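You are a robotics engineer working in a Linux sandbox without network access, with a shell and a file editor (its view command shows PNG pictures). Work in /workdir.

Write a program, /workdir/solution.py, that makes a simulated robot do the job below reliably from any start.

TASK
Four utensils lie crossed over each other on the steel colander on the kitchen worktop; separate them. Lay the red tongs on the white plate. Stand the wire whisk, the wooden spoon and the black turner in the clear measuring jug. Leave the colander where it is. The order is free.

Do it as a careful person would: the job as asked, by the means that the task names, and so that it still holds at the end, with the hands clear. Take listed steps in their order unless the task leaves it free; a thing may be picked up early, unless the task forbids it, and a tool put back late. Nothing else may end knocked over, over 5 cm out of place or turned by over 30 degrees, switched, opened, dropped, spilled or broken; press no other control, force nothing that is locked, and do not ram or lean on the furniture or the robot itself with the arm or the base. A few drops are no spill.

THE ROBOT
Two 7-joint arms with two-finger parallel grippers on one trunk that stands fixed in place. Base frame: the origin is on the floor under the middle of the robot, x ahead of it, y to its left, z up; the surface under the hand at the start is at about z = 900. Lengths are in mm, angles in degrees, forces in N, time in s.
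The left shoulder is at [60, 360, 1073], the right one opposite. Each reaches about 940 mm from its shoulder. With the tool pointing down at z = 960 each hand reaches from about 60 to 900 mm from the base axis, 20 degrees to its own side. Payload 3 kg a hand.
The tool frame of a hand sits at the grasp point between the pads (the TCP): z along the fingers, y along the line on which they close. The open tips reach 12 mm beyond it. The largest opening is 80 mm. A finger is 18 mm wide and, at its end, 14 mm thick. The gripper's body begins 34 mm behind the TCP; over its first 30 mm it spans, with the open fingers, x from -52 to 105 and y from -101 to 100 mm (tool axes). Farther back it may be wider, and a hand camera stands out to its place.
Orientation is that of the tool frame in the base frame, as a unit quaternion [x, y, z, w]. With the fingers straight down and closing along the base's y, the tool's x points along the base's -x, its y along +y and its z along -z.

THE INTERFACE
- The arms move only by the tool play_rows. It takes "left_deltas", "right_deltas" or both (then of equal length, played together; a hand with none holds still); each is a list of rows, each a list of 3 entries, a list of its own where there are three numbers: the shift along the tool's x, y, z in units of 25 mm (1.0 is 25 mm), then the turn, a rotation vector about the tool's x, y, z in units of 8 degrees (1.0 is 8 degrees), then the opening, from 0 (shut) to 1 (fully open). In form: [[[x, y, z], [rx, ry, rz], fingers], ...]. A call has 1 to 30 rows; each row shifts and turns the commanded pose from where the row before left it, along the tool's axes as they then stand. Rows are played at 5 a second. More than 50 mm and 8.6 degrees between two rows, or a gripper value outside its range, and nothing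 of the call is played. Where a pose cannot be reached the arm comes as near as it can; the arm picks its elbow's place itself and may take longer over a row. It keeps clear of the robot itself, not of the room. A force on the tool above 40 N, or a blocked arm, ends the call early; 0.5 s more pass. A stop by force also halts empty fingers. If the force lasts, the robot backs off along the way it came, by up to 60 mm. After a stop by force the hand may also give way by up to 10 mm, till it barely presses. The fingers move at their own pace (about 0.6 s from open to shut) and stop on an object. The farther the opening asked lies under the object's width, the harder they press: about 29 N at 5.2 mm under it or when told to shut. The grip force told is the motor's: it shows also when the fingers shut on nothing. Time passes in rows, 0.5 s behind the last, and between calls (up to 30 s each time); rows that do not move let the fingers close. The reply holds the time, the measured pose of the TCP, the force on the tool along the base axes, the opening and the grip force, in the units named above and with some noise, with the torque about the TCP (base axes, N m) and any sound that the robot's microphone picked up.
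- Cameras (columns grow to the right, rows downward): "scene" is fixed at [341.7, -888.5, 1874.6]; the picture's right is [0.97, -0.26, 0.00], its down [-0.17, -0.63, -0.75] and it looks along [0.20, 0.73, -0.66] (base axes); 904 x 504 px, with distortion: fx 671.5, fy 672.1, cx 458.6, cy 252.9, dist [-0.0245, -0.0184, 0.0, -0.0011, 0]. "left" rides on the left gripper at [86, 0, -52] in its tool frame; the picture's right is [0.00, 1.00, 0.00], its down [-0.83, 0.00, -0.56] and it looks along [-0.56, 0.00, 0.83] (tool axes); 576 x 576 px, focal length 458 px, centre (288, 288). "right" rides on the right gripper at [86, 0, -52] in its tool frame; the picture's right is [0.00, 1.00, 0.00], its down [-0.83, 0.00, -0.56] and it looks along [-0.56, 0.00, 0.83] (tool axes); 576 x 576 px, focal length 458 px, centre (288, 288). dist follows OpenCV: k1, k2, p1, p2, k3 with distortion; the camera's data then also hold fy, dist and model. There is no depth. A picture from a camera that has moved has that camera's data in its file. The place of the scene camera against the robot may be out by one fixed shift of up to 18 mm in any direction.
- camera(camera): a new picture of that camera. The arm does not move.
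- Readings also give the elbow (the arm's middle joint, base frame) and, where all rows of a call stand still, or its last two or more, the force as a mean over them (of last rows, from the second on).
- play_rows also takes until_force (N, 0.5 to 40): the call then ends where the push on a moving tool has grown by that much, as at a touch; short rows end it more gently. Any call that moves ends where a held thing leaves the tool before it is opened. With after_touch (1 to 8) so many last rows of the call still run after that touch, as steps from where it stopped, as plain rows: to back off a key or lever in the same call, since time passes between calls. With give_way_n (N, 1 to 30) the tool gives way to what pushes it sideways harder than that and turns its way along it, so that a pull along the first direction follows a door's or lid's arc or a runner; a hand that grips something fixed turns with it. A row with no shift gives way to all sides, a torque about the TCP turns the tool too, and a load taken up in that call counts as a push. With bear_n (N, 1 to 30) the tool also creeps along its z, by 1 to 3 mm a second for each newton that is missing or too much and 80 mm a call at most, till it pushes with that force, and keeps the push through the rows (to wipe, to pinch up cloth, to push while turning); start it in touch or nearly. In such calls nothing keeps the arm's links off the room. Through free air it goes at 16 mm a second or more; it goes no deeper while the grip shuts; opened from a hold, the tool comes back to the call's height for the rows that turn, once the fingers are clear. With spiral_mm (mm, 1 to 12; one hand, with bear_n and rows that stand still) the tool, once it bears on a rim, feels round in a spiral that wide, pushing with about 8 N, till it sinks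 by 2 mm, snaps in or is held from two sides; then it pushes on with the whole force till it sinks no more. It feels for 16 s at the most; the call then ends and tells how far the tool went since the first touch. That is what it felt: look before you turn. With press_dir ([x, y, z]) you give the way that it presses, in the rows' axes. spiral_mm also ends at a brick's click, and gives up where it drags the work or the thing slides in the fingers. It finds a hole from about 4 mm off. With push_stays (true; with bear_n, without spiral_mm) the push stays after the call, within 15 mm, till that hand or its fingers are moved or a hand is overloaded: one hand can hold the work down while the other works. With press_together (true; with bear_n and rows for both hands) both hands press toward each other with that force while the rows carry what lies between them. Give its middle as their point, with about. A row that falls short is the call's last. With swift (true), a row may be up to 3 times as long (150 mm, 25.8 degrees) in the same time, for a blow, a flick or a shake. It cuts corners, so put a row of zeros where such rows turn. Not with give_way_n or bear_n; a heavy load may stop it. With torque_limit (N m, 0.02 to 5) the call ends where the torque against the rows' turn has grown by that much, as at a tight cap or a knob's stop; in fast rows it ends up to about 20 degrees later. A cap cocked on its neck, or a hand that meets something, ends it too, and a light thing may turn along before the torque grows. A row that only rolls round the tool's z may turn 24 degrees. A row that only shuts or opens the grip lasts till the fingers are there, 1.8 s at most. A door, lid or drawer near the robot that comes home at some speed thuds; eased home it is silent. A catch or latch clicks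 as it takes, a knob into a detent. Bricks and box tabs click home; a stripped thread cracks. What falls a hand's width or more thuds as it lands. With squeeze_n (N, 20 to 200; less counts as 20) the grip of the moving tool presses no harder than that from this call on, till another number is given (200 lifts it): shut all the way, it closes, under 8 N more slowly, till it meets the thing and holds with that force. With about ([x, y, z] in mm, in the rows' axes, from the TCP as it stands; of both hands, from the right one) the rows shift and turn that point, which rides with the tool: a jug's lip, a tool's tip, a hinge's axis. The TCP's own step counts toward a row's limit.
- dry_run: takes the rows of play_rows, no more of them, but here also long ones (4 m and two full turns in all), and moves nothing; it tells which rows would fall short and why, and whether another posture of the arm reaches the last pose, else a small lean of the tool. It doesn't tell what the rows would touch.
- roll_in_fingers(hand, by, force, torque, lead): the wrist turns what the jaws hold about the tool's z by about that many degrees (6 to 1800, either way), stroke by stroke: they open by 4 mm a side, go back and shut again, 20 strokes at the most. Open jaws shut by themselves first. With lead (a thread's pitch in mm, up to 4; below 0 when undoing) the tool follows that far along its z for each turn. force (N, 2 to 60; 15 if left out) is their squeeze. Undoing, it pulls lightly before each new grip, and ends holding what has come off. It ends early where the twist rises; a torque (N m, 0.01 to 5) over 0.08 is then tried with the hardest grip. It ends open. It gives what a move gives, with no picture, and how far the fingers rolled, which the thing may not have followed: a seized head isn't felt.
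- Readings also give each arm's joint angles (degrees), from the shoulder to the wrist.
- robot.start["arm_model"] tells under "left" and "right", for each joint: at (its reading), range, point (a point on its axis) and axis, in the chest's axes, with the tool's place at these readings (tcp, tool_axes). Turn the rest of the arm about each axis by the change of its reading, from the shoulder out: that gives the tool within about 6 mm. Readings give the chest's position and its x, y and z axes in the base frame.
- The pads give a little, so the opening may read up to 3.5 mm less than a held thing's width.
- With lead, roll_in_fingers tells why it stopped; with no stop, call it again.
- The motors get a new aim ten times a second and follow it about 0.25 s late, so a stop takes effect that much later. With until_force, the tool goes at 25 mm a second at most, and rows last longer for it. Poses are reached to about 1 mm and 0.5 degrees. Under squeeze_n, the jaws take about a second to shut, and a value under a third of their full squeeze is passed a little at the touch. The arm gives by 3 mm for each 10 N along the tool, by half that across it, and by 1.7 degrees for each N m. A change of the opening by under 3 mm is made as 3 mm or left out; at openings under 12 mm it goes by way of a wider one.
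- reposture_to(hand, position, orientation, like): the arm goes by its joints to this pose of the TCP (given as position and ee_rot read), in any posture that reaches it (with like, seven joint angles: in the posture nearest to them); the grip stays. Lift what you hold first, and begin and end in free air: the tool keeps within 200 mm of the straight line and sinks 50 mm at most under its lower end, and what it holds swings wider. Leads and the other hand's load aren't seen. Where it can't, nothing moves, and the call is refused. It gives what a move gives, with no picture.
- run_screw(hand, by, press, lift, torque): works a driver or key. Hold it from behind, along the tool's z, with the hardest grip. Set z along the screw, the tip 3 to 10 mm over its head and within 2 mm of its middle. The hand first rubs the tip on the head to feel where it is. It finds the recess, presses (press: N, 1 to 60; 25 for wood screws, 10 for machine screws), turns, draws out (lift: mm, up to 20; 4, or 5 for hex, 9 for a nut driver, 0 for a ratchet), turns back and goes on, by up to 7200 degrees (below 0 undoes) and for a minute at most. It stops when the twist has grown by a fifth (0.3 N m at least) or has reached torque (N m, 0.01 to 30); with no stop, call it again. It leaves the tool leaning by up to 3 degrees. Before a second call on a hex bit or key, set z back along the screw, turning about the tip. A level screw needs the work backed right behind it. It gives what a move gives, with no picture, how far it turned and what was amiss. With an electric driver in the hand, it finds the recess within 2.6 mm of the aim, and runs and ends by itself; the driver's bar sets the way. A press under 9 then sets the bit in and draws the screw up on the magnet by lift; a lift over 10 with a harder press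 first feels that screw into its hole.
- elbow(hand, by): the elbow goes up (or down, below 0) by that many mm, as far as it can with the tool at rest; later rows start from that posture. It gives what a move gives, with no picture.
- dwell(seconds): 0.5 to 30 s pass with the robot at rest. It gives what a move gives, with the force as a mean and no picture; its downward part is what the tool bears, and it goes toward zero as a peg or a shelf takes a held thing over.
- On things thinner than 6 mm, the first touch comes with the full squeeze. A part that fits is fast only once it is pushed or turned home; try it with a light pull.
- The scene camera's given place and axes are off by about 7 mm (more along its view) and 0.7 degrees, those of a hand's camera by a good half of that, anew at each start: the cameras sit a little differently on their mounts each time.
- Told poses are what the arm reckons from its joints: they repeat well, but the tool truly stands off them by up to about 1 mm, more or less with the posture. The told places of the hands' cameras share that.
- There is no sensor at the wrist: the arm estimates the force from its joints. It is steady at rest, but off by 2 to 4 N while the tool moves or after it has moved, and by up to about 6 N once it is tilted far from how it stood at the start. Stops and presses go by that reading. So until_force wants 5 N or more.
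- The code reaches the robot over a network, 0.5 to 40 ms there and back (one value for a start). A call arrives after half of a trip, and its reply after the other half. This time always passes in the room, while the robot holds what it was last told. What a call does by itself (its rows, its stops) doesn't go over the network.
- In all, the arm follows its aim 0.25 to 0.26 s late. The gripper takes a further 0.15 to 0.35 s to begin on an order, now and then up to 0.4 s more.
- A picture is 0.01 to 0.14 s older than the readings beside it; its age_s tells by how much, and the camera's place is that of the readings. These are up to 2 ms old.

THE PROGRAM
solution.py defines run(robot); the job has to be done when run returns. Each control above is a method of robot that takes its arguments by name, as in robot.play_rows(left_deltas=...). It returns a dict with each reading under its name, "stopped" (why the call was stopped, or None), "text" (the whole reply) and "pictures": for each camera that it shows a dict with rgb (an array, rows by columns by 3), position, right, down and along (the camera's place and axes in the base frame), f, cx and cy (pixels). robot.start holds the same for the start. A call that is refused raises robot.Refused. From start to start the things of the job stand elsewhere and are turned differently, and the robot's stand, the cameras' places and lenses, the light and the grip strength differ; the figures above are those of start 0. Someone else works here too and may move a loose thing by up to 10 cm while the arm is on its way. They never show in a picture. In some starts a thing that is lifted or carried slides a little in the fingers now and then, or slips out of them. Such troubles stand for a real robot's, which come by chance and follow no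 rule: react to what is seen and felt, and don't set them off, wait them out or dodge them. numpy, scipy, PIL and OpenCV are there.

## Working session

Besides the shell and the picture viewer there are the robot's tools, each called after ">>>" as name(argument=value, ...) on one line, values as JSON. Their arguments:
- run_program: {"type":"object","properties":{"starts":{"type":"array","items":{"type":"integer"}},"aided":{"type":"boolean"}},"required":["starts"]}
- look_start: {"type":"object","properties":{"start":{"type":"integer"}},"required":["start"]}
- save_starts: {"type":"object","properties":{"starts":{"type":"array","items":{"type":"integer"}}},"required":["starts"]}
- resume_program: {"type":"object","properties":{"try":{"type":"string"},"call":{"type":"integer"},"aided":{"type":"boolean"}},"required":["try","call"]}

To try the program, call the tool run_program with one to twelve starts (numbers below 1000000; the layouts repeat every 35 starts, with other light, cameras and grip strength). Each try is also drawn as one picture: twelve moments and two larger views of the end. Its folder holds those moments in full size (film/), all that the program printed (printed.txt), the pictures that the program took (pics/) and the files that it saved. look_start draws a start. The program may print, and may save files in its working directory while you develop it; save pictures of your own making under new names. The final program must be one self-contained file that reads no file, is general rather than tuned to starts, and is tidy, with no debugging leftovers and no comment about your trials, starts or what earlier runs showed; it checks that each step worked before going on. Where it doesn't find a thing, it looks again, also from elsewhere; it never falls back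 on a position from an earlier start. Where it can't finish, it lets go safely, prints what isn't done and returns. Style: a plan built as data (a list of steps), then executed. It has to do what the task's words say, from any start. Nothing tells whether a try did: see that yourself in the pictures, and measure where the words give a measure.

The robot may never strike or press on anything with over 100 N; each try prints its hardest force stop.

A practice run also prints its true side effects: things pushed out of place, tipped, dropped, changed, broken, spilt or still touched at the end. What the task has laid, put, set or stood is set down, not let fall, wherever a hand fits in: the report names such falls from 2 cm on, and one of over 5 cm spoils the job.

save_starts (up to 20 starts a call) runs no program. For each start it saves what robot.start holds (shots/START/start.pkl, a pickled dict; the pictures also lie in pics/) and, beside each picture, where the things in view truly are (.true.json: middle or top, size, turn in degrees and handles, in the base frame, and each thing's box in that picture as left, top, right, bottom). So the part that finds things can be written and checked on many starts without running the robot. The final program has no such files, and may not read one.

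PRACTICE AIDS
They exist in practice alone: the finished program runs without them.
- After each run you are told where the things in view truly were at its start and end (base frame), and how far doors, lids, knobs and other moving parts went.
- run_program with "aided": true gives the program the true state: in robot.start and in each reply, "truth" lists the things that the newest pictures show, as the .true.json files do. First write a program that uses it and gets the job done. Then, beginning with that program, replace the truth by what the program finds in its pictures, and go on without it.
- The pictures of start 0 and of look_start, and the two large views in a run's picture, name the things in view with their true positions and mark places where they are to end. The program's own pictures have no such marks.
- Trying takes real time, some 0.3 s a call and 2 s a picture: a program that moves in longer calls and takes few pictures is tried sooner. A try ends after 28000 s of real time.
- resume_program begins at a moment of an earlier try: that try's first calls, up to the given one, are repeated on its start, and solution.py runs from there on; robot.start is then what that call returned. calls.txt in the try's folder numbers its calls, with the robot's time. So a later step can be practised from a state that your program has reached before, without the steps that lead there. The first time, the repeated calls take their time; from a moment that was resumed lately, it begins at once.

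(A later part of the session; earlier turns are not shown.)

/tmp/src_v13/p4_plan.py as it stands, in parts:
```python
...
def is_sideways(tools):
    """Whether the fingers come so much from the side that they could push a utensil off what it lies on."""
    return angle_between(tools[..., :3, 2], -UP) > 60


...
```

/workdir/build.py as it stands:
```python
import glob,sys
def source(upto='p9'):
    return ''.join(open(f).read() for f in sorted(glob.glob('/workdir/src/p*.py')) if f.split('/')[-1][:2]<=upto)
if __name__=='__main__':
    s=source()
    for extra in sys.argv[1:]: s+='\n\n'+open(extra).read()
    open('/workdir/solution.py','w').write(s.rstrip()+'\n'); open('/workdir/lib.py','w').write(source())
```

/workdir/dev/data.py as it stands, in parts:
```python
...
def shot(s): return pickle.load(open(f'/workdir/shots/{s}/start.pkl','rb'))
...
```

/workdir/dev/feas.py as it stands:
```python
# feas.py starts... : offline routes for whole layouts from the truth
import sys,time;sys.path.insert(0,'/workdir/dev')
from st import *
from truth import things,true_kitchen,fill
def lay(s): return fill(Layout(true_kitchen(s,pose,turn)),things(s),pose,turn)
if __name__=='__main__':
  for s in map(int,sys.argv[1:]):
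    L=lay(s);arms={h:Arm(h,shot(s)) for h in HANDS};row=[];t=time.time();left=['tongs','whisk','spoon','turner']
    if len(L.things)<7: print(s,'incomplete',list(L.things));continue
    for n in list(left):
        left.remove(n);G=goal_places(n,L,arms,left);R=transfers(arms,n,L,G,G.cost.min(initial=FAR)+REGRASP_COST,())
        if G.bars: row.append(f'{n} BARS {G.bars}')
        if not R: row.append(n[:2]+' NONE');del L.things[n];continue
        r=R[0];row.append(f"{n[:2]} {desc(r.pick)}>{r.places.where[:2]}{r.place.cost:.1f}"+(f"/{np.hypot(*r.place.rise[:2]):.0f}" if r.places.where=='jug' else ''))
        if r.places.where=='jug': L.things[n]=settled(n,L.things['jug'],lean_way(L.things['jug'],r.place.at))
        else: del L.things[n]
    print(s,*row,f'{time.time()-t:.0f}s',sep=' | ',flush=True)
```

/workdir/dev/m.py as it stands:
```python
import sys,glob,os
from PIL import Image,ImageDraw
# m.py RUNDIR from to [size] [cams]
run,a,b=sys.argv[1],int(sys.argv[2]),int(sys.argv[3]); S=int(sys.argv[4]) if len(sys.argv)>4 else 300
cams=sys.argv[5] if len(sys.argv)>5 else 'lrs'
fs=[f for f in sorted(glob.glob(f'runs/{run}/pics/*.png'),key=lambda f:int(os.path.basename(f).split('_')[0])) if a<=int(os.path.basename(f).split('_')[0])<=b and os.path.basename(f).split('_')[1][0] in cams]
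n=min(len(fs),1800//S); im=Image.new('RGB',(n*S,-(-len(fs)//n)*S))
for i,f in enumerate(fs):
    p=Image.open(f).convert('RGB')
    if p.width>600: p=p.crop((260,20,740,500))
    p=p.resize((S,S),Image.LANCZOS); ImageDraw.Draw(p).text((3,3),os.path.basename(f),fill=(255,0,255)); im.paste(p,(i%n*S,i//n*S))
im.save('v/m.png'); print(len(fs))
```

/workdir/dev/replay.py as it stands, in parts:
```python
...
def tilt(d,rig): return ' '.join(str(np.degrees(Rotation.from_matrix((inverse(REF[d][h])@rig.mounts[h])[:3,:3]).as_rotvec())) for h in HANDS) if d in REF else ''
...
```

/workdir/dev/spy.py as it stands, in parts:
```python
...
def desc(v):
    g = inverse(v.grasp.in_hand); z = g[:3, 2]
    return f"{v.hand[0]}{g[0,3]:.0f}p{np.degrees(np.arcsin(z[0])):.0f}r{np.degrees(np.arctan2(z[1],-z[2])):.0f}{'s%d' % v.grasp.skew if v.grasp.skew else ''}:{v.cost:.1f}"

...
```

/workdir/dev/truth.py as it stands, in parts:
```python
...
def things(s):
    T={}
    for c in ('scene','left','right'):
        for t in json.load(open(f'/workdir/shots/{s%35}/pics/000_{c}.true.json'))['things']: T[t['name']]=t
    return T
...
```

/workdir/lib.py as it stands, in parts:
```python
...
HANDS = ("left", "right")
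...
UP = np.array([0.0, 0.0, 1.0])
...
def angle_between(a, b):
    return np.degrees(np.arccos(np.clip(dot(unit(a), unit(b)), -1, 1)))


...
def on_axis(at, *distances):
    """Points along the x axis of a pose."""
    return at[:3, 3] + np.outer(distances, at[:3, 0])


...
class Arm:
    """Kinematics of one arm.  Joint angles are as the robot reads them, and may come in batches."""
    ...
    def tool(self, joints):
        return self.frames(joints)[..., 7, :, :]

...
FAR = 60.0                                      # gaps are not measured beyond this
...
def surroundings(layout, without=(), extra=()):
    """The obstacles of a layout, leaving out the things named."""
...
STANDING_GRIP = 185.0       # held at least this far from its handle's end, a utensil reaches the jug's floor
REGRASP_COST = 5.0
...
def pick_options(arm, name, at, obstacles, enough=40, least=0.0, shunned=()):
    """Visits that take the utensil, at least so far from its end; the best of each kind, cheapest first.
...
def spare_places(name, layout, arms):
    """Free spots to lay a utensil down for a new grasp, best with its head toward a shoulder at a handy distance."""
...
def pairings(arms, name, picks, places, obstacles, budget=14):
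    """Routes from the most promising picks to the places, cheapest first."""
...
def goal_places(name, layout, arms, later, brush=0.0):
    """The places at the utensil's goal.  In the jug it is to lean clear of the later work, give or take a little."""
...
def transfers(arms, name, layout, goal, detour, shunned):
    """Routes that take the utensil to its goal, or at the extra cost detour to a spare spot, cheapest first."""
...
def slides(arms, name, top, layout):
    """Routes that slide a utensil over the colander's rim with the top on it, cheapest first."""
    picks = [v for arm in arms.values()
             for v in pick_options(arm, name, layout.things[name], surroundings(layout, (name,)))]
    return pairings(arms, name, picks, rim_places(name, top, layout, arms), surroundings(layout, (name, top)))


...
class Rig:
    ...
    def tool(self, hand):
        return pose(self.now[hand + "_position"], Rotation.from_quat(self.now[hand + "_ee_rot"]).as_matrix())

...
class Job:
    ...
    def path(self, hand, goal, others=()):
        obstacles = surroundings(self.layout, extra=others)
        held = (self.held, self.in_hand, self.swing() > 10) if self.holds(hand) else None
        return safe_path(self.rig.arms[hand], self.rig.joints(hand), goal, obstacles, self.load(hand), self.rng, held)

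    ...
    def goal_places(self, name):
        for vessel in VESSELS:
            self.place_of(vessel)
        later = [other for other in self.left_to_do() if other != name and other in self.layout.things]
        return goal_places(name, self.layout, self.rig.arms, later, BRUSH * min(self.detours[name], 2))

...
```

View /workdir/v/m.png

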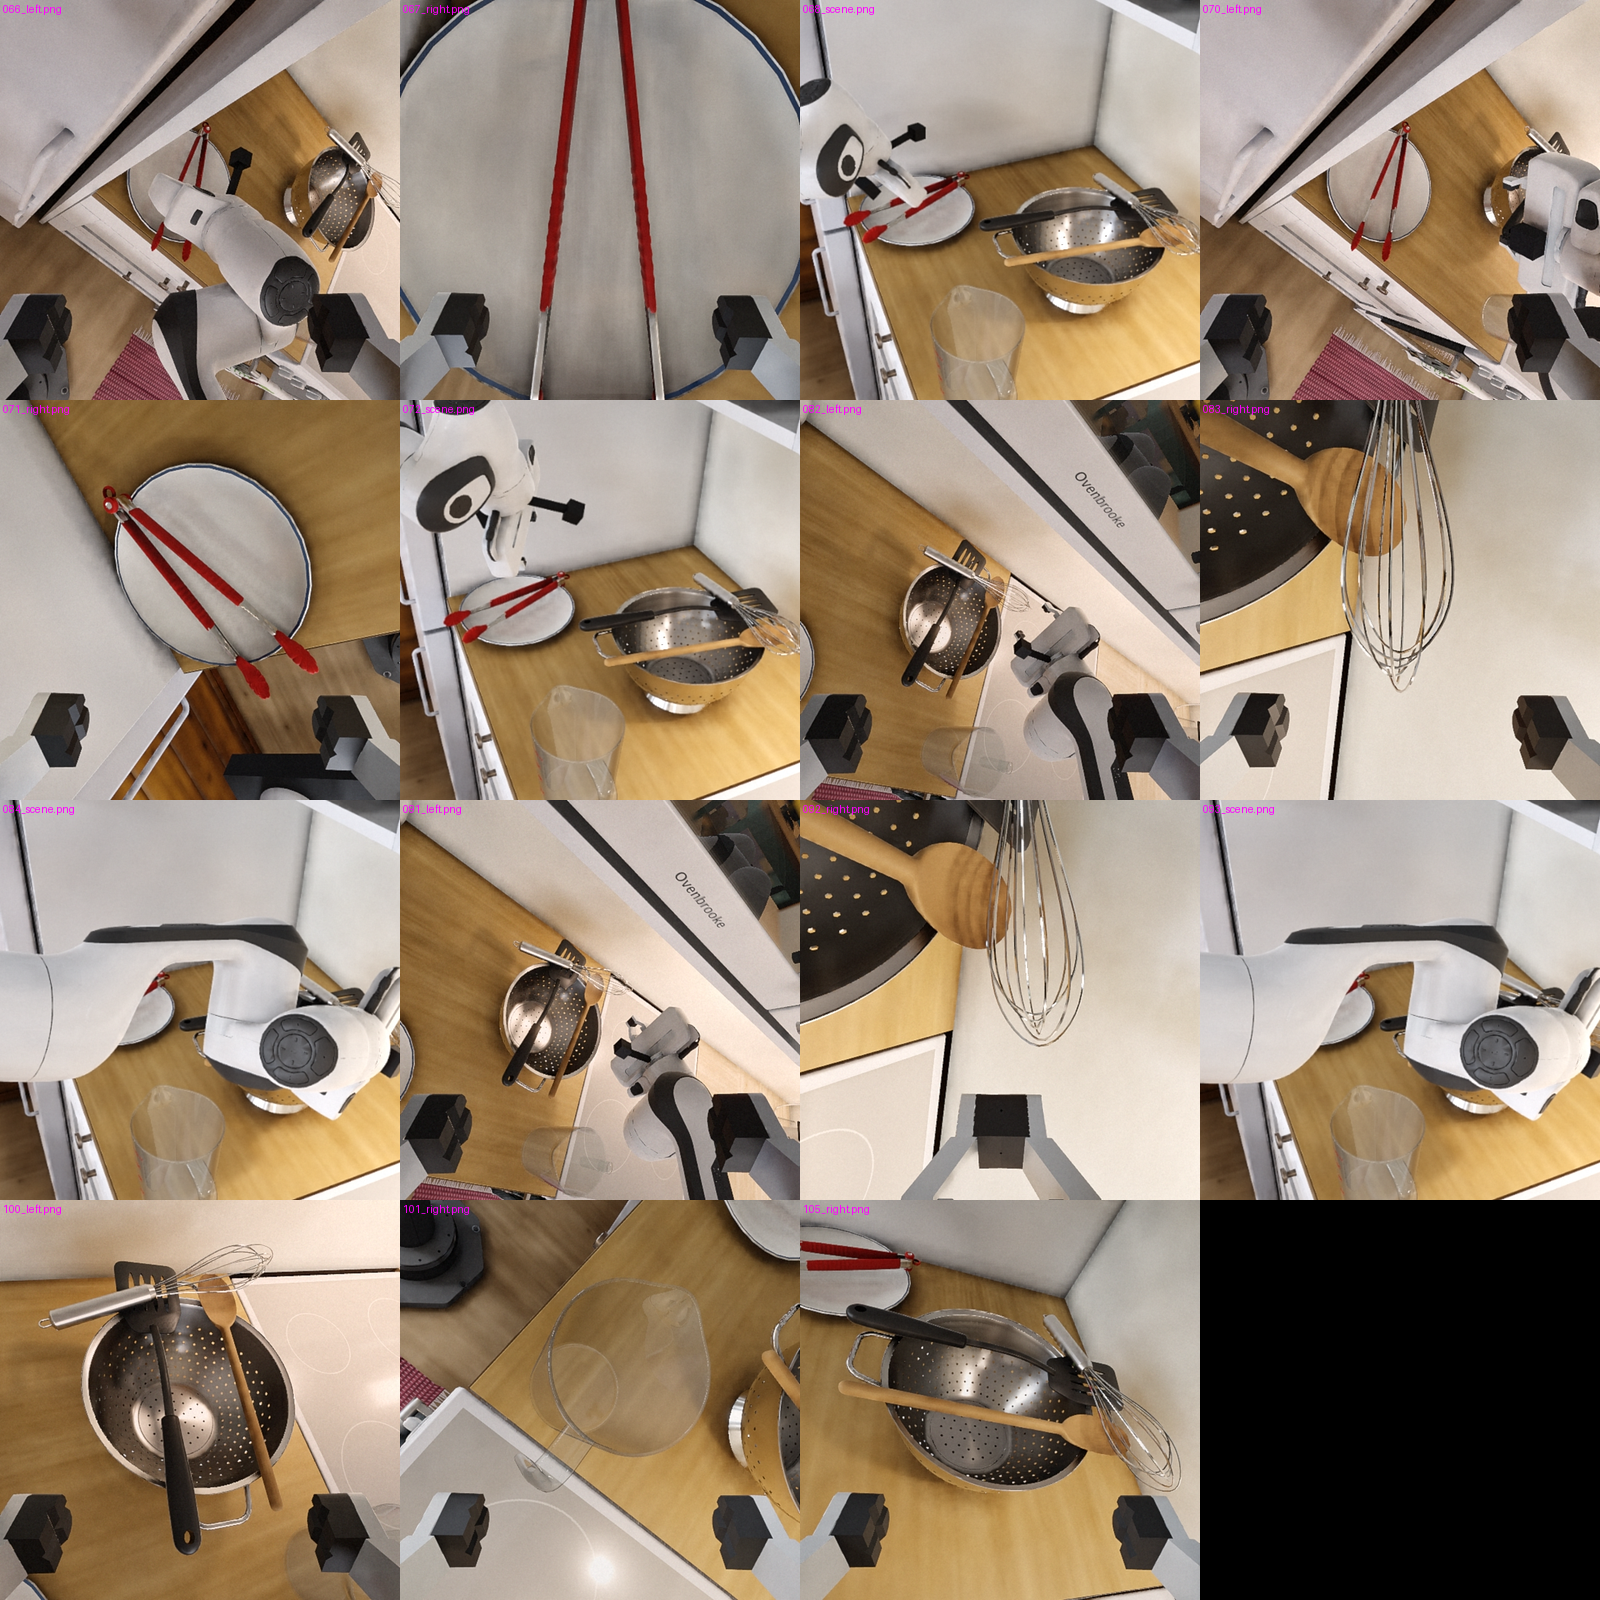

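```bash
cd /workdir && export OMP_NUM_THREADS=1 OPENBLAS_NUM_THREADS=1 && cat > /tmp/wh4.py <<'EOF'
import sys,time,re;sys.path.insert(0,'/workdir/dev')
from feas import *
for s in map(int,sys.argv[1:]):
    L=lay(s);del L.things['tongs'];arms={h:Arm(h,shot(s)) for h in HANDS};n='whisk'
    G=goal_places(n,L,arms,['spoon','turner']);ob=surroundings(L,(n,));tilt=lambda v:angle_between(v.tool[:3,2],-UP)
    R=transfers(arms,n,L,G,G.cost.min(initial=FAR)+REGRASP_COST,())
    f=lambda R:f"{desc(R[0].pick)} t{tilt(R[0].pick):.0f}>{R[0].places.where[:2]}{R[0].cost:.1f}" if R else 'NONE'
    row=[f(R)]
    if R and tilt(R[0].pick)>44:
        P=[v for arm in arms.values() for v in pick_options(arm,n,L.things[n],ob,80,STANDING_GRIP) if tilt(v)<=44];row.append(f(pairings(arms,n,P,G,ob)))
        P=[v for arm in arms.values() for v in pick_options(arm,n,L.things[n],ob,30) if tilt(v)<=44];row.append(f([replace(r,cost=r.cost+G.cost.min()+5) for r in pairings(arms,n,P,spare_places(n,L,arms.values()),ob,6)]))
        row.append(str([f(slides(arms,b,n,L)) for b in ('spoon','turner')]))
    print(s,on_axis(L.things[n],0,250)[:,:2].round().ravel(),'wall',L.kitchen[0,3].round(),*row,sep=' | ',flush=True)
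EOF
(python3 /tmp/wh4.py $(seq 0 2 34) > /tmp/a.txt 2>&1 & python3 /tmp/wh4.py $(seq 1 2 33) > /tmp/b.txt 2>&1; wait); sort -n /tmp/a.txt /tmp/b.txt
```

```text
0 | [ 718. -176.  675.   67.] | wall | 1030.0 | l190p0r-20:0.8 t22>ju3.1
1 | [ 880.   56.  927. -188.] | wall | 1180.0 | r250p0r30:4.0 t30>ju6.1
2 | [1055. -292.  806. -296.] | wall | 1180.0 | r241p-20r0:2.4 t14>ju4.4
3 | [ 954.   15.  967. -234.] | wall | 1130.0 | r251p-30r50:3.5 t53>ju5.7 | NONE | NONE | ['r181p30r0:0.2 t30>co11.7', 'r151p30r0:0.2 t30>co3.0']
4 | [ 821. -208.  774.   36.] | wall | 1130.0 | l240p0r-20:2.0 t21>ju4.1
5 | [ 984. -217.  745. -286.] | wall | 1130.0 | r240p-10r10:2.2 t11>ju4.2
6 | [ 814. -322.  779.  -76.] | wall | 1130.0 | r240p-10r-20:2.2 t20>ju4.2
7 | [ 827.  108.  883. -134.] | wall | 1130.0 | r250p0r30:2.6 t31>ju4.6
8 | [ 880.   56.  927. -188.] | wall | 1180.0 | r251p-30r50:3.3 t53>ju5.4 | r251p-20r40:3.5 t41>ju5.5 | r251p-20r40:3.5 t41>sp11.6 | ['r181p10r10:0.2 t14>co6.4', 'r151p10r0:0.0 t10>co4.8']
9 | [ 849.  105.  823. -142.] | wall | 1130.0 | r230p0r20:1.8 t20>ju4.1
10 | [ 880.   56.  927. -188.] | wall | 1180.0 | r251p-30r50:3.3 t53>ju5.4 | r251p-20r40:3.5 t41>ju5.5 | r251p-20r40:3.5 t41>sp11.6 | ['r181p20r0:0.1 t20>co7.1', 'r151p10r0:0.0 t10>co4.8']
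11 | [ 782.  115.  890. -107.] | wall | 1080.0 | r250p0r50:2.9 t51>ju5.3 | r239p20r30:5.3 t41>ju7.6 | r162p20r20:4.8 t35>sp12.2 | ['NONE', 'l181p10r0:0.2 t10>co4.0']
12 | [ 771. -170.  720.   73.] | wall | 1030.0 | l250p-10r-20:2.4 t20>ju4.7
13 | [ 880.   56.  927. -188.] | wall | 1180.0 | r251p-30r50:3.3 t53>ju5.4 | r251p-20r40:3.5 t41>ju5.5 | r251p-20r40:3.5 t41>sp11.6 | ['r181p20r0:0.1 t20>co7.1', 'r151p10r0:0.0 t10>co4.8']
14 | [ 780.   56.  827. -188.] | wall | 1080.0 | r251p-30r50:3.3 t53>ju5.2 | r250p0r30:3.3 t30>ju5.5 | r162p20r20:2.6 t32>sp10.2 | ['r181p10r10:0.1 t14>co11.1', 'l151p10r0:0.0 t10>co4.4']
15 | [ 881.   59.  924. -186.] | wall | 1180.0 | r251p-30r40:5.7 t45>ju7.7 | r250p0r30:5.8 t30>ju7.7 | r164p0r30:5.4 t30>sp13.2 | ['r181p20r0:0.1 t20>co11.7', 'r151p10r0:0.0 t10>co5.2']
16 | [ 879.   60.  930. -183.] | wall | 1180.0 | r251p-30r40:4.1 t44>ju6.2 | r251p-20r40:4.2 t41>ju6.2 | r251p-20r40:4.2 t41>sp12.4 | ['r181p20r0:0.1 t20>co11.7', 'r151p10r0:0.0 t10>co5.5']
17 | [ 830.   56.  877. -188.] | wall | 1130.0 | r251p-30r50:3.3 t53>ju5.3 | r250p0r30:3.3 t30>ju5.4 | r163p10r20:3.1 t25>sp10.6 | ['r181p10r10:0.1 t14>co6.6', 'r141p10r0:0.0 t10>co4.6']
18 | [938. 538. 723. 414.] | wall | 635.0 | l240p-10r-20:2.2 t20>ju4.3
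19 | [ 880.    6.  927. -238.] | wall | 1180.0 | r251p-30r50:3.3 t53>ju5.3 | r250p0r30:3.4 t30>ju5.4 | r250p0r30:3.4 t30>sp11.4 | ['r181p10r10:0.1 t14>co6.4', 'r151p10r0:0.0 t10>co2.7']
20 | [ 824.   10.  909. -222.] | wall | 1130.0 | r249p20r30:3.0 t41>ju5.2
21 | [944.  24. 705. -45.] | wall | 980.0 | l251p-30r10:2.6 t26>ju4.7
22 | [1032.  -80.  788. -127.] | wall | 1080.0 | r251p-30r0:2.5 t24>ju4.7
23 | [ 830.  106.  877. -138.] | wall | 1130.0 | r251p-30r50:3.3 t53>ju5.3 | r250p0r30:3.3 t30>ju5.4 | r250p0r30:3.3 t30>sp10.9 | ['r181p20r0:0.1 t20>co7.3', 'r151p20r0:0.1 t20>co8.3']
24 | [ 954. -267.  705. -267.] | wall | 1130.0 | r240p-10r0:2.0 t4>ju3.9
25 | [ 800. -298.  826.  -51.] | wall | 1080.0 | l251p-20r-30:2.7 t32>ju4.6
26 | [ 830.    6.  877. -238.] | wall | 1130.0 | r249p20r20:3.2 t32>ju5.2
27 | [730.  79. 970. 144.] | wall | 1080.0 | l28p0r-30:1.6 t30>sp12.9
28 | [ 936.  -94.  923. -341.] | wall | 1130.0 | r230p0r40:2.4 t41>ju4.9
29 | [ 945.   19. 1026. -216.] | wall | 1080.0 | NONE
30 | [ 926.   18.  995. -221.] | wall | 1130.0 | NONE
31 | [ 830.   56.  877. -188.] | wall | 1130.0 | r251p-30r50:3.3 t53>ju5.3 | r250p0r30:3.3 t30>ju5.4 | r163p10r20:3.1 t25>sp10.6 | ['r181p10r10:0.1 t14>co6.6', 'r141p10r0:0.0 t10>co4.6']
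32 | [ 830.  106.  877. -138.] | wall | 1130.0 | r250p0r30:3.3 t30>ju5.6
33 | [ 867.   92.  794. -146.] | wall | 980.0 | l140p-10r30:0.6 t30>sp8.3
34 | [726. -60. 964.  13.] | wall | 1180.0 | r28p20r-30:1.7 t39>sp12.1
```

```bash
cd /workdir && export OMP_NUM_THREADS=1 OPENBLAS_NUM_THREADS=1 && sed -i 's/    return angle_between(tools\[..., :3, 2\], -UP) > 60/    return angle_between(tools[..., :3, 2], -UP) > 50/' src/p4_plan.py && grep -n "UP) > 50" src/p4_plan.py && python3 build.py && sed -i 's/{desc(r.pick)}>{r.places/{desc(r.pick)}t{angle_between(r.pick.tool[:3,2],-UP):.0f}>{r.places/' dev/feas.py && (python3 dev/feas.py $(seq 0 2 34) > /tmp/feas_b0.txt 2>&1 & python3 dev/feas.py $(seq 1 2 33) > /tmp/feas_b1.txt 2>&1; wait); sort -n /tmp/feas_b?.txt
```

```text
84:    return angle_between(tools[..., :3, 2], -UP) > 50
0 | to r165p30r-10:1.1t30>pl1.3 | wh l190p0r-20:0.8t22>ju2.3/29 | sp l181p-20r20:0.2t28>ju4.2/14 | tu l201p-30r0:0.5t30>ju3.4/22 | 39s
1 | to r165p-10r0:0.2t12>pl0.6 | wh r250p0r30:4.0t30>ju2.1/28 | sp r201p10r10:1.7t14>ju5.4/14 | tu r151p10r0:0.0t10>sp2.6 | 32s
2 | to r185p-30r0:0.8t31>pl0.5 | wh r241p-20r0:2.4t14>ju2.0/29 | sp r201p-20r10:0.8t22>ju5.5/24 | tu r201p-40r20s28:4.6t44>ju4.0/14 | 22s
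3 | to r165p-30r0:0.5t31>pl1.4 | wh r251p-30r50:5.5t53>ju2.3/28 | sp r180p10r30:1.0t31>ju6.1/14 | tu r181p10r40:3.1t41>ju6.6/8 | 23s
4 | to NONE | wh l240p0r-20:2.0t21>ju2.1/28 | sp l191p-30r10:0.4t31>ju4.0/14 | tu r181p-40r0:0.5t40>ju4.5/13 | 26s
5 | to r165p-20r0:0.2t21>pl0.5 | wh r240p-10r10:2.2t11>ju2.0/28 | sp r201p0r10:0.3t10>ju4.6/14 | tu r181p0r20:1.3t20>ju3.7/12 | 29s
6 | to r174p20r-30:5.2t35>sp1.7 | wh r240p-10r-20:2.2t20>ju2.1/29 | sp r201p-30r0:0.5t30>ju5.0/24 | tu r201p-20r-10:0.6t22>ju3.8/13 | 32s
7 | to r165p-10r0:0.2t12>pl0.6 | wh r250p0r30:2.6t31>ju2.1/28 | sp r201p0r20:1.3t20>ju3.9/14 | tu l181p10r0:0.2t10>ju3.9/12 | 36s
8 | to l75p20r0:0.5t18>pl1.5 | wh r251p-20r40:3.5t41>ju2.0/29 | sp r181p10r10:0.1t14>ju5.8/13 | tu r181p10r10:0.6t14>ju4.9/12 | 28s
9 | to l95p0r0:0.3t1>pl0.7 | wh r230p0r20:1.8t20>ju2.3/26 | sp r201p10r0:1.4t10>ju6.6/13 | tu r201p10r10:1.1t14>ju6.4/13 | 34s
10 | to r175p-10r0:0.3t12>pl0.9 | wh r251p-20r40:3.5t41>ju2.0/29 | sp r181p10r10:0.1t14>ju5.8/13 | tu r181p10r10:0.6t14>ju4.9/12 | 28s
11 | to l165p-10r0:0.2t12>pl0.5 | wh r249p20r40:4.3t49>ju1.9/28 | sp r201p10r20:0.5t22>ju5.8/11 | tu l181p10r0:0.2t10>ju5.9/12 | 40s
12 | to r85p20r-20:2.0t27>pl2.4 | wh l250p-10r-20:2.4t20>ju2.3/29 | sp l201p-20r-10:0.5t22>ju3.3/24 | tu l201p-30r0:1.0t30>ju3.7/13 | 35s
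13 | to r165p-30r0:0.4t31>pl2.3 | wh r251p-20r40:3.5t41>ju2.0/29 | sp r181p10r10:0.1t14>ju5.8/13 | tu r181p10r10:0.6t14>ju4.9/12 | 27s
14 | to r155p10r0:0.1t9>pl0.4 | wh r250p0r30:3.3t30>ju2.2/28 | sp r181p-10r20:0.9t22>ju3.9/14 | tu r201p10r10:0.8t14>ju6.5/12 | 36s
15 | to r165p-10r0:0.2t12>pl0.6 | wh r251p-30r40:5.7t45>ju2.0/29 | sp r201p10r20:0.7t22>ju5.7/11 | tu r181p10r10:0.6t14>ju5.4/12 | 27s
16 | to r165p-10r0:0.2t12>pl0.6 | wh r251p-30r40:4.1t44>ju2.0/28 | sp r201p10r20:0.7t22>ju5.7/10 | tu r181p10r10:0.6t14>ju4.5/12 | 28s
17 | to r165p-10r0:0.2t12>pl0.6 | wh r250p0r30:3.3t30>ju2.0/28 | sp r201p0r20:1.6t20>ju3.7/14 | tu r181p10r0:0.2t10>ju4.7/12 | 36s
18 | to l95p-30r0:0.5t31>pl0.8 | wh l240p-10r-20:2.2t20>ju2.1/28 | sp l181p-20r10:0.2t22>ju3.9/14 | tu l181p-20r10:1.0t22>ju4.3/14 | 30s
19 | to l65p10r10:0.7t13>pl5.2 | wh r250p0r30:3.4t30>ju2.0/28 | sp r201p10r20:0.9t22>ju5.5/11 | tu r181p10r0:0.3t10>ju5.9/12 | 32s
20 | to r155p20r0:0.2t18>pl0.8 | wh r249p20r30:3.0t41>ju2.3/28 | sp r201p0r10:2.4t10>ju4.8/13 | tu r201p10r10:0.8t14>ju5.7/13 | 32s
21 | to l165p-30r0:0.4t31>pl0.8 | wh l251p-30r10:2.6t26>ju2.1/29 | sp r201p-30r0:0.5t30>ju3.3/24 | tu r201p-40r20:1.5t44>ju3.8/13 | 34s
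22 | to l185p-30r0:0.7t31>pl0.8 | whisk BARS ('turner',) | wh r251p-30r0:2.5t24>ju2.2/29 | spoon BARS ('turner',) | sp r201p-30r10:1.0t31>ju8.9/24 | tu r203p-40r30s28:6.5t48>ju3.9/13 | 26s
23 | to r165p-10r0:0.2t12>pl0.7 | wh r250p0r30:3.3t30>ju2.1/28 | sp r201p0r20:1.4t20>ju3.6/14 | tu l181p10r0:0.2t10>ju3.9/12 | 38s
24 | to r165p-20r0:0.3t21>pl0.3 | wh r240p-10r0:2.0t4>ju1.9/29 | sp r201p0r10:0.4t10>ju4.2/24 | tu r181p-40r0:0.5t40>ju4.3/13 | 42s
25 | to r75p30r-20:1.7t34>pl2.3 | wh l251p-20r-30:2.7t32>ju1.9/29 | sp r201p-30r0:0.6t30>ju4.8/24 | tu r191p-30r0:0.8t30>ju4.6/14 | 26s
26 | to r155p10r0:0.1t9>pl0.4 | wh r249p20r20:3.2t32>ju2.0/29 | sp r182p-10r30:1.6t31>ju3.6/10 | tu r181p10r0:0.2t10>ju5.4/10 | 35s
27 | to r75p30r0:0.8t28>pl0.9 | wh l28p0r-30:1.6t30>sp5.0 | sp NONE | tu l201p-30r-10:0.7t31>ju1.6/30 | 28s
28 | to r165p-30r10:0.6t33>pl1.1 | wh r230p0r40:2.4t41>ju2.4/29 | sp r181p20r20:0.2t28>sp2.6 | tu r181p10r40:3.4t41>ju5.0/8 | 24s
29 | to r165p-30r10:1.1t33>pl1.3 | wh NONE | sp r161p30r0:0.2t30>sp2.1 | tu r151p30r0:0.2t30>sp2.0 | 22s
30 | to r165p-30r10:0.6t33>pl1.0 | wh NONE | sp r181p30r0:0.2t30>sp2.5 | tu r151p20r0:0.3t20>sp2.0 | 25s
31 | to r155p20r0:0.2t18>pl0.6 | wh r250p0r30:3.3t30>ju2.0/28 | sp r201p0r20:1.6t20>ju3.7/14 | tu r181p10r0:0.2t10>ju4.7/12 | 35s
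32 | to r165p-10r0:0.2t12>pl0.6 | wh r250p0r30:3.3t30>ju2.2/29 | sp r201p0r20:1.4t20>ju3.8/14 | tu r201p10r10:0.9t14>ju6.5/12 | 32s
33 | to l95p-30r10:0.7t33>pl0.9 | wh l140p-10r30:0.6t30>sp1.5 | sp r181p-10r20:0.9t22>ju2.6/24 | tu r181p10r20:1.3t22>ju6.3/12 | 36s
34 | to r95p10r0:0.2t9>pl0.5 | wh r28p20r-30:1.7t39>sp4.2 | sp NONE | tu r201p0r-20:1.0t20>ju1.5/28 | 41s
```

```bash
cd /workdir && ls runs/032_start1048/pics | grep scene.png | tr '\n' ' '; python3 dev/m.py 032_start1048 120 400 257 s
```

```text
000_scene.png 003_scene.png 040_scene.png 050_scene.png 064_scene.png 070_scene.png 078_scene.png 082_scene.png 104_scene.png 113_scene.png 120_scene.png 138_scene.png 171_scene.png 180_scene.png 189_scene.png 198_scene.png 202_scene.png 217_scene.png 225_scene.png 240_scene.png 245_scene.png 250_scene.png 255_scene.png 266_scene.png 282_scene.png 290_scene.png 304_scene.png 309_scene.png 314_scene.png 319_scene.png 328_scene.png 21
```

View /workdir/v/m.png

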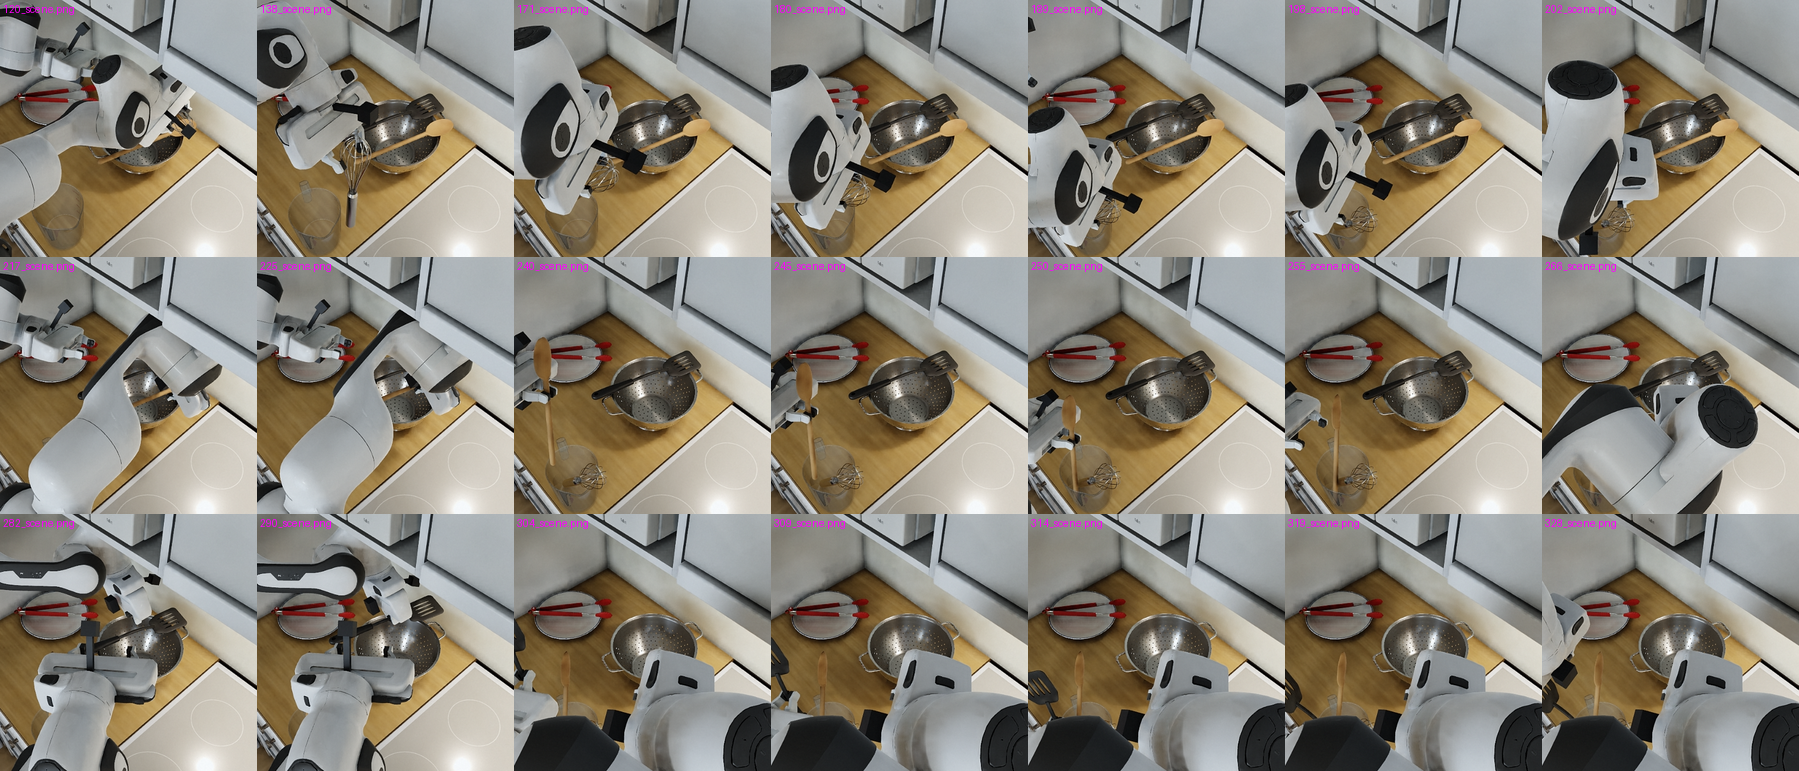

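```bash
cd /workdir && python3 dev/m.py 032_start1048 111 180 360 lrs; sed -n 85,160p runs/032_start1048/calls.txt | awk '{printf "%s %s %s; ", $1,$2,substr($4,1,4)}'
```

```text
18
85 186.6 repo; 86 186.6 came; 87 186.7 came; 88 186.8 came; 89 190.8 play; 90 192.9 play; 91 194.7 play; 92 196.4 play; 93 197.3 play; 94 197.3 came; 95 197.3 came; 96 197.4 came; 97 200.1 repo; 98 201.7 repo; 99 201.7 came; 100 206.3 play; 101 206.3 came; 102 206.3 came; 103 206.4 came; 104 223.4 repo; 105 224.5 repo; 106 226.0 repo; 107 227.4 repo; 108 228.5 repo; 109 229.6 repo; 110 240.9 repo; 111 242.4 repo; 112 243.8 repo; 113 245.1 repo; 114 246.0 repo; 115 246.9 repo; 116 246.9 came; 117 246.9 came; 118 247.0 came; 119 278.2 repo; 120 279.4 repo; 121 280.8 repo; 122 282.3 repo; 123 283.4 repo; 124 285.4 repo; 125 286.4 repo; 126 286.4 came; 127 292.0 play; 128 314.8 repo; 129 315.9 repo; 130 318.2 repo; 131 319.2 repo; 132 320.5 repo; 133 321.7 repo; 134 323.6 repo; 135 325.4 repo; 136 326.5 repo; 137 328.1 repo; 138 328.8 repo; 139 329.9 repo; 140 330.8 repo; 141 331.8 repo; 142 331.8 came; 143 331.8 came; 144 331.9 came; 145 334.2 repo; 146 335.8 repo; 147 337.4 repo; 148 337.4 came; 149 341.6 play; 150 344.7 play; 151 344.7 came; 152 344.7 came; 153 344.8 came; 154 347.8 repo; 155 350.0 repo; 156 352.1 repo; 157 352.1 came; 158 357.8 play; 159 361.6 play; 160 361.6 came; 
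```

View /workdir/v/m.png

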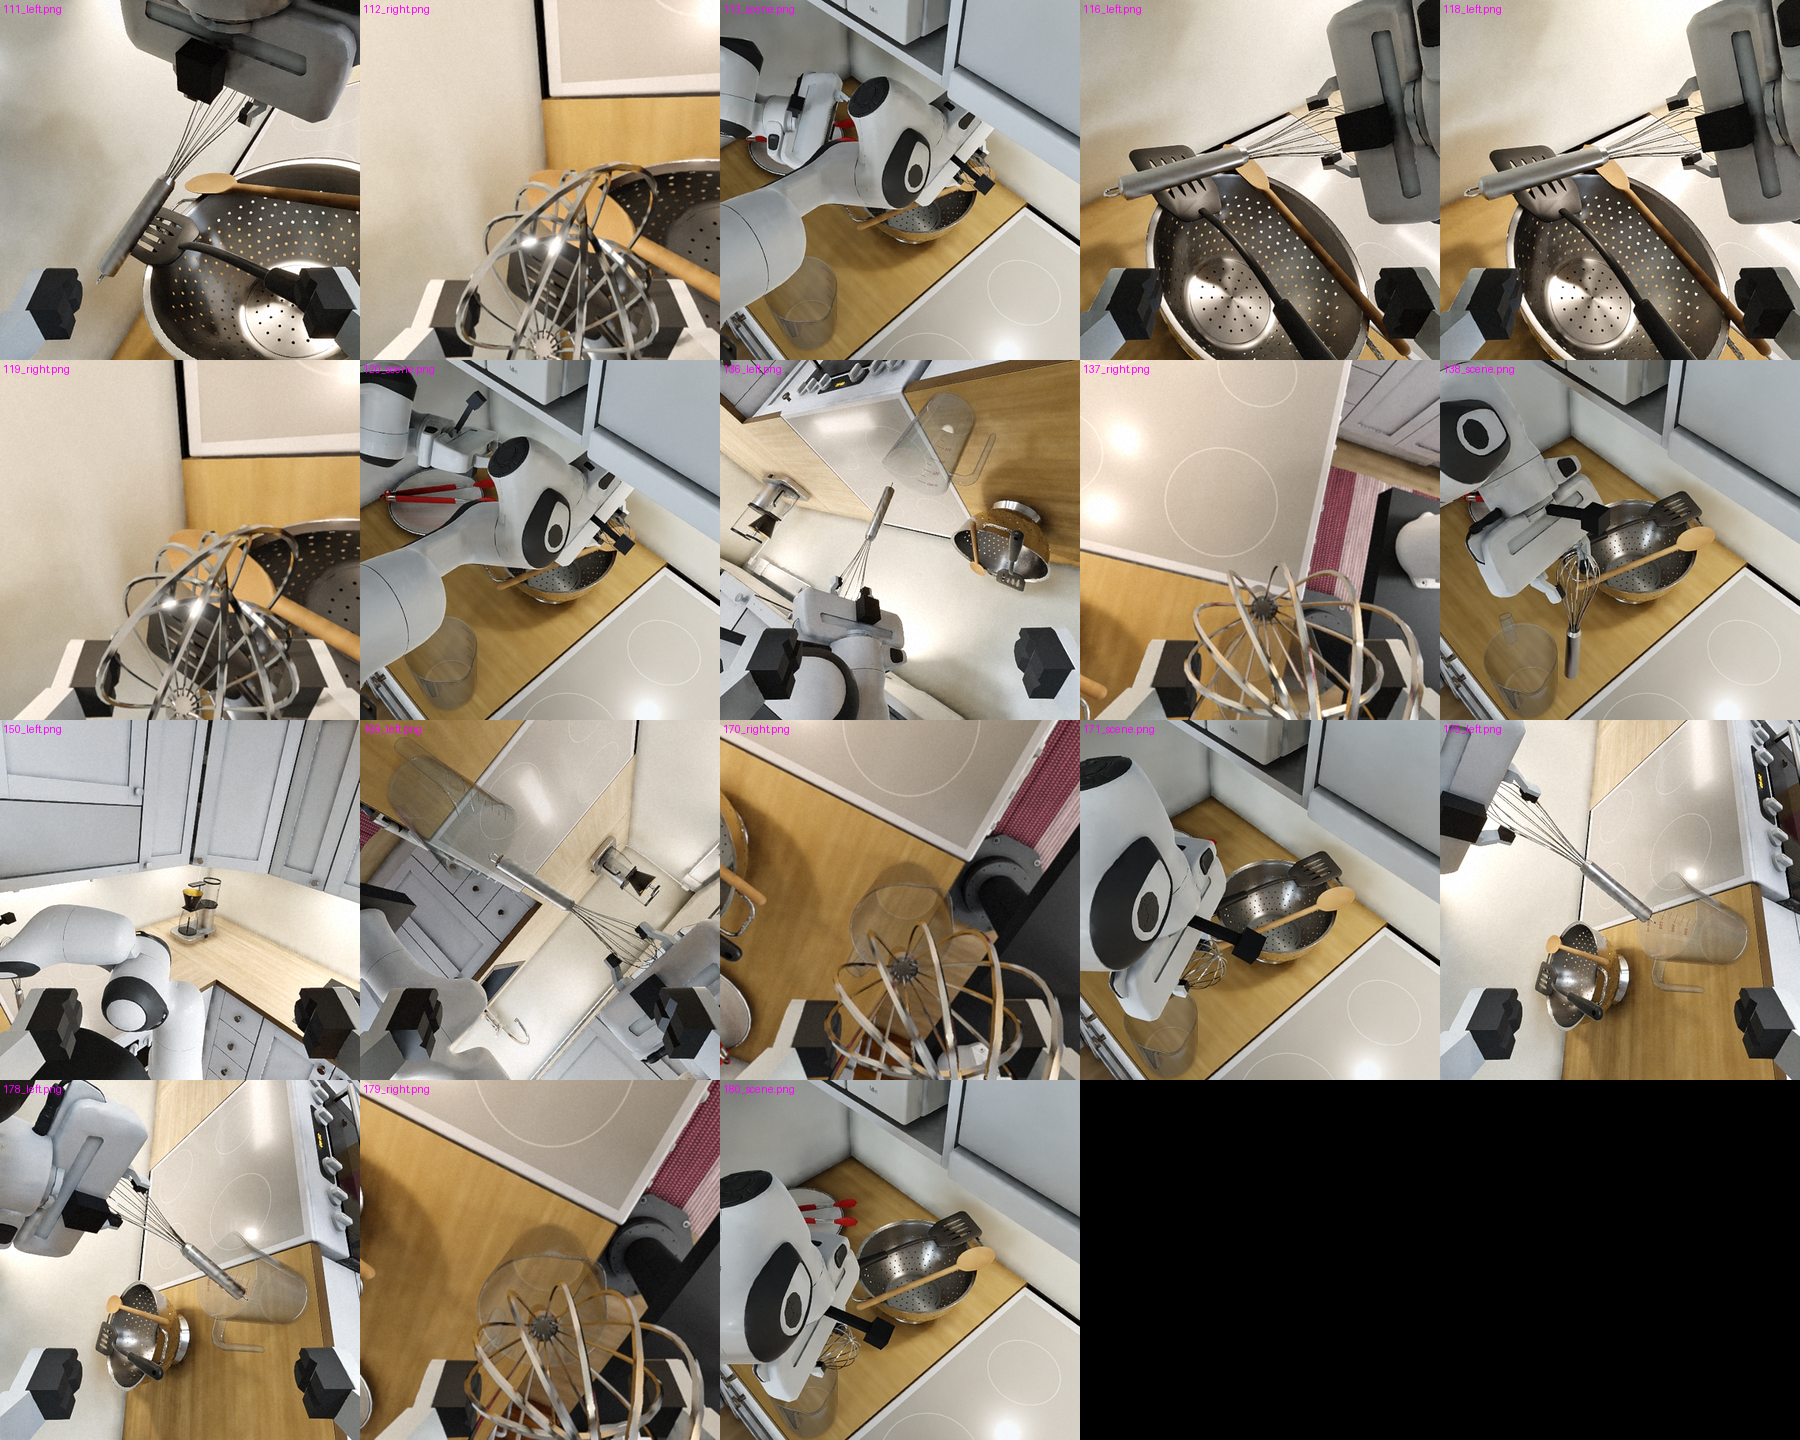

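```bash
cd /workdir && rm -rf /tmp/src_v14 && cp -r src /tmp/src_v14 && python3 build.py dev/spy.py && cat dev/brief.py | head -30
```

```text
# brief.py runprefix : one line for each utensil move
import sys,re,glob
for d in sorted(glob.glob(f'/workdir/runs/{sys.argv[1]}*')):
    print('==',d.split('/')[-1],end='');step=None
    for l in open(d+'/log.txt'):
        l=l.rstrip()
        if m:=re.match(r'#(\d+) t\d+ (\w+) ?(\w*)',l):
            step=m[2]
            if step in('choose_route','survey','choose_slide'): print(f'\n  #{m[1]}',m[3][:2] or 'survey',end=' ')
            elif step=='choose_place': print('CP',end=' ')
            elif step=='put': print('>',end=' ')
        elif l.startswith('  route') and step in('choose_route','choose_slide'): print(*l.split()[1:3],end=' ')
        elif m:=re.search(r'E\d+ fin .*shift( UNSURE)? h(\d+)',l): print('h'+m[2]+('?' if m[1] else ''),end=' ')
        elif m:=re.match(r'\s+(TROUBLE|CHANGE) (.*)',l): print('['+m[2][:44]+']',end=' ')
        elif m:=re.match(r'\s+#(\d+) (REFUSED|STOPPED|SOUND)(.*)',l): print(f'{m[2]}#{m[1]}',end=' ')
        elif l.startswith('real'): print('\n ',l)
```

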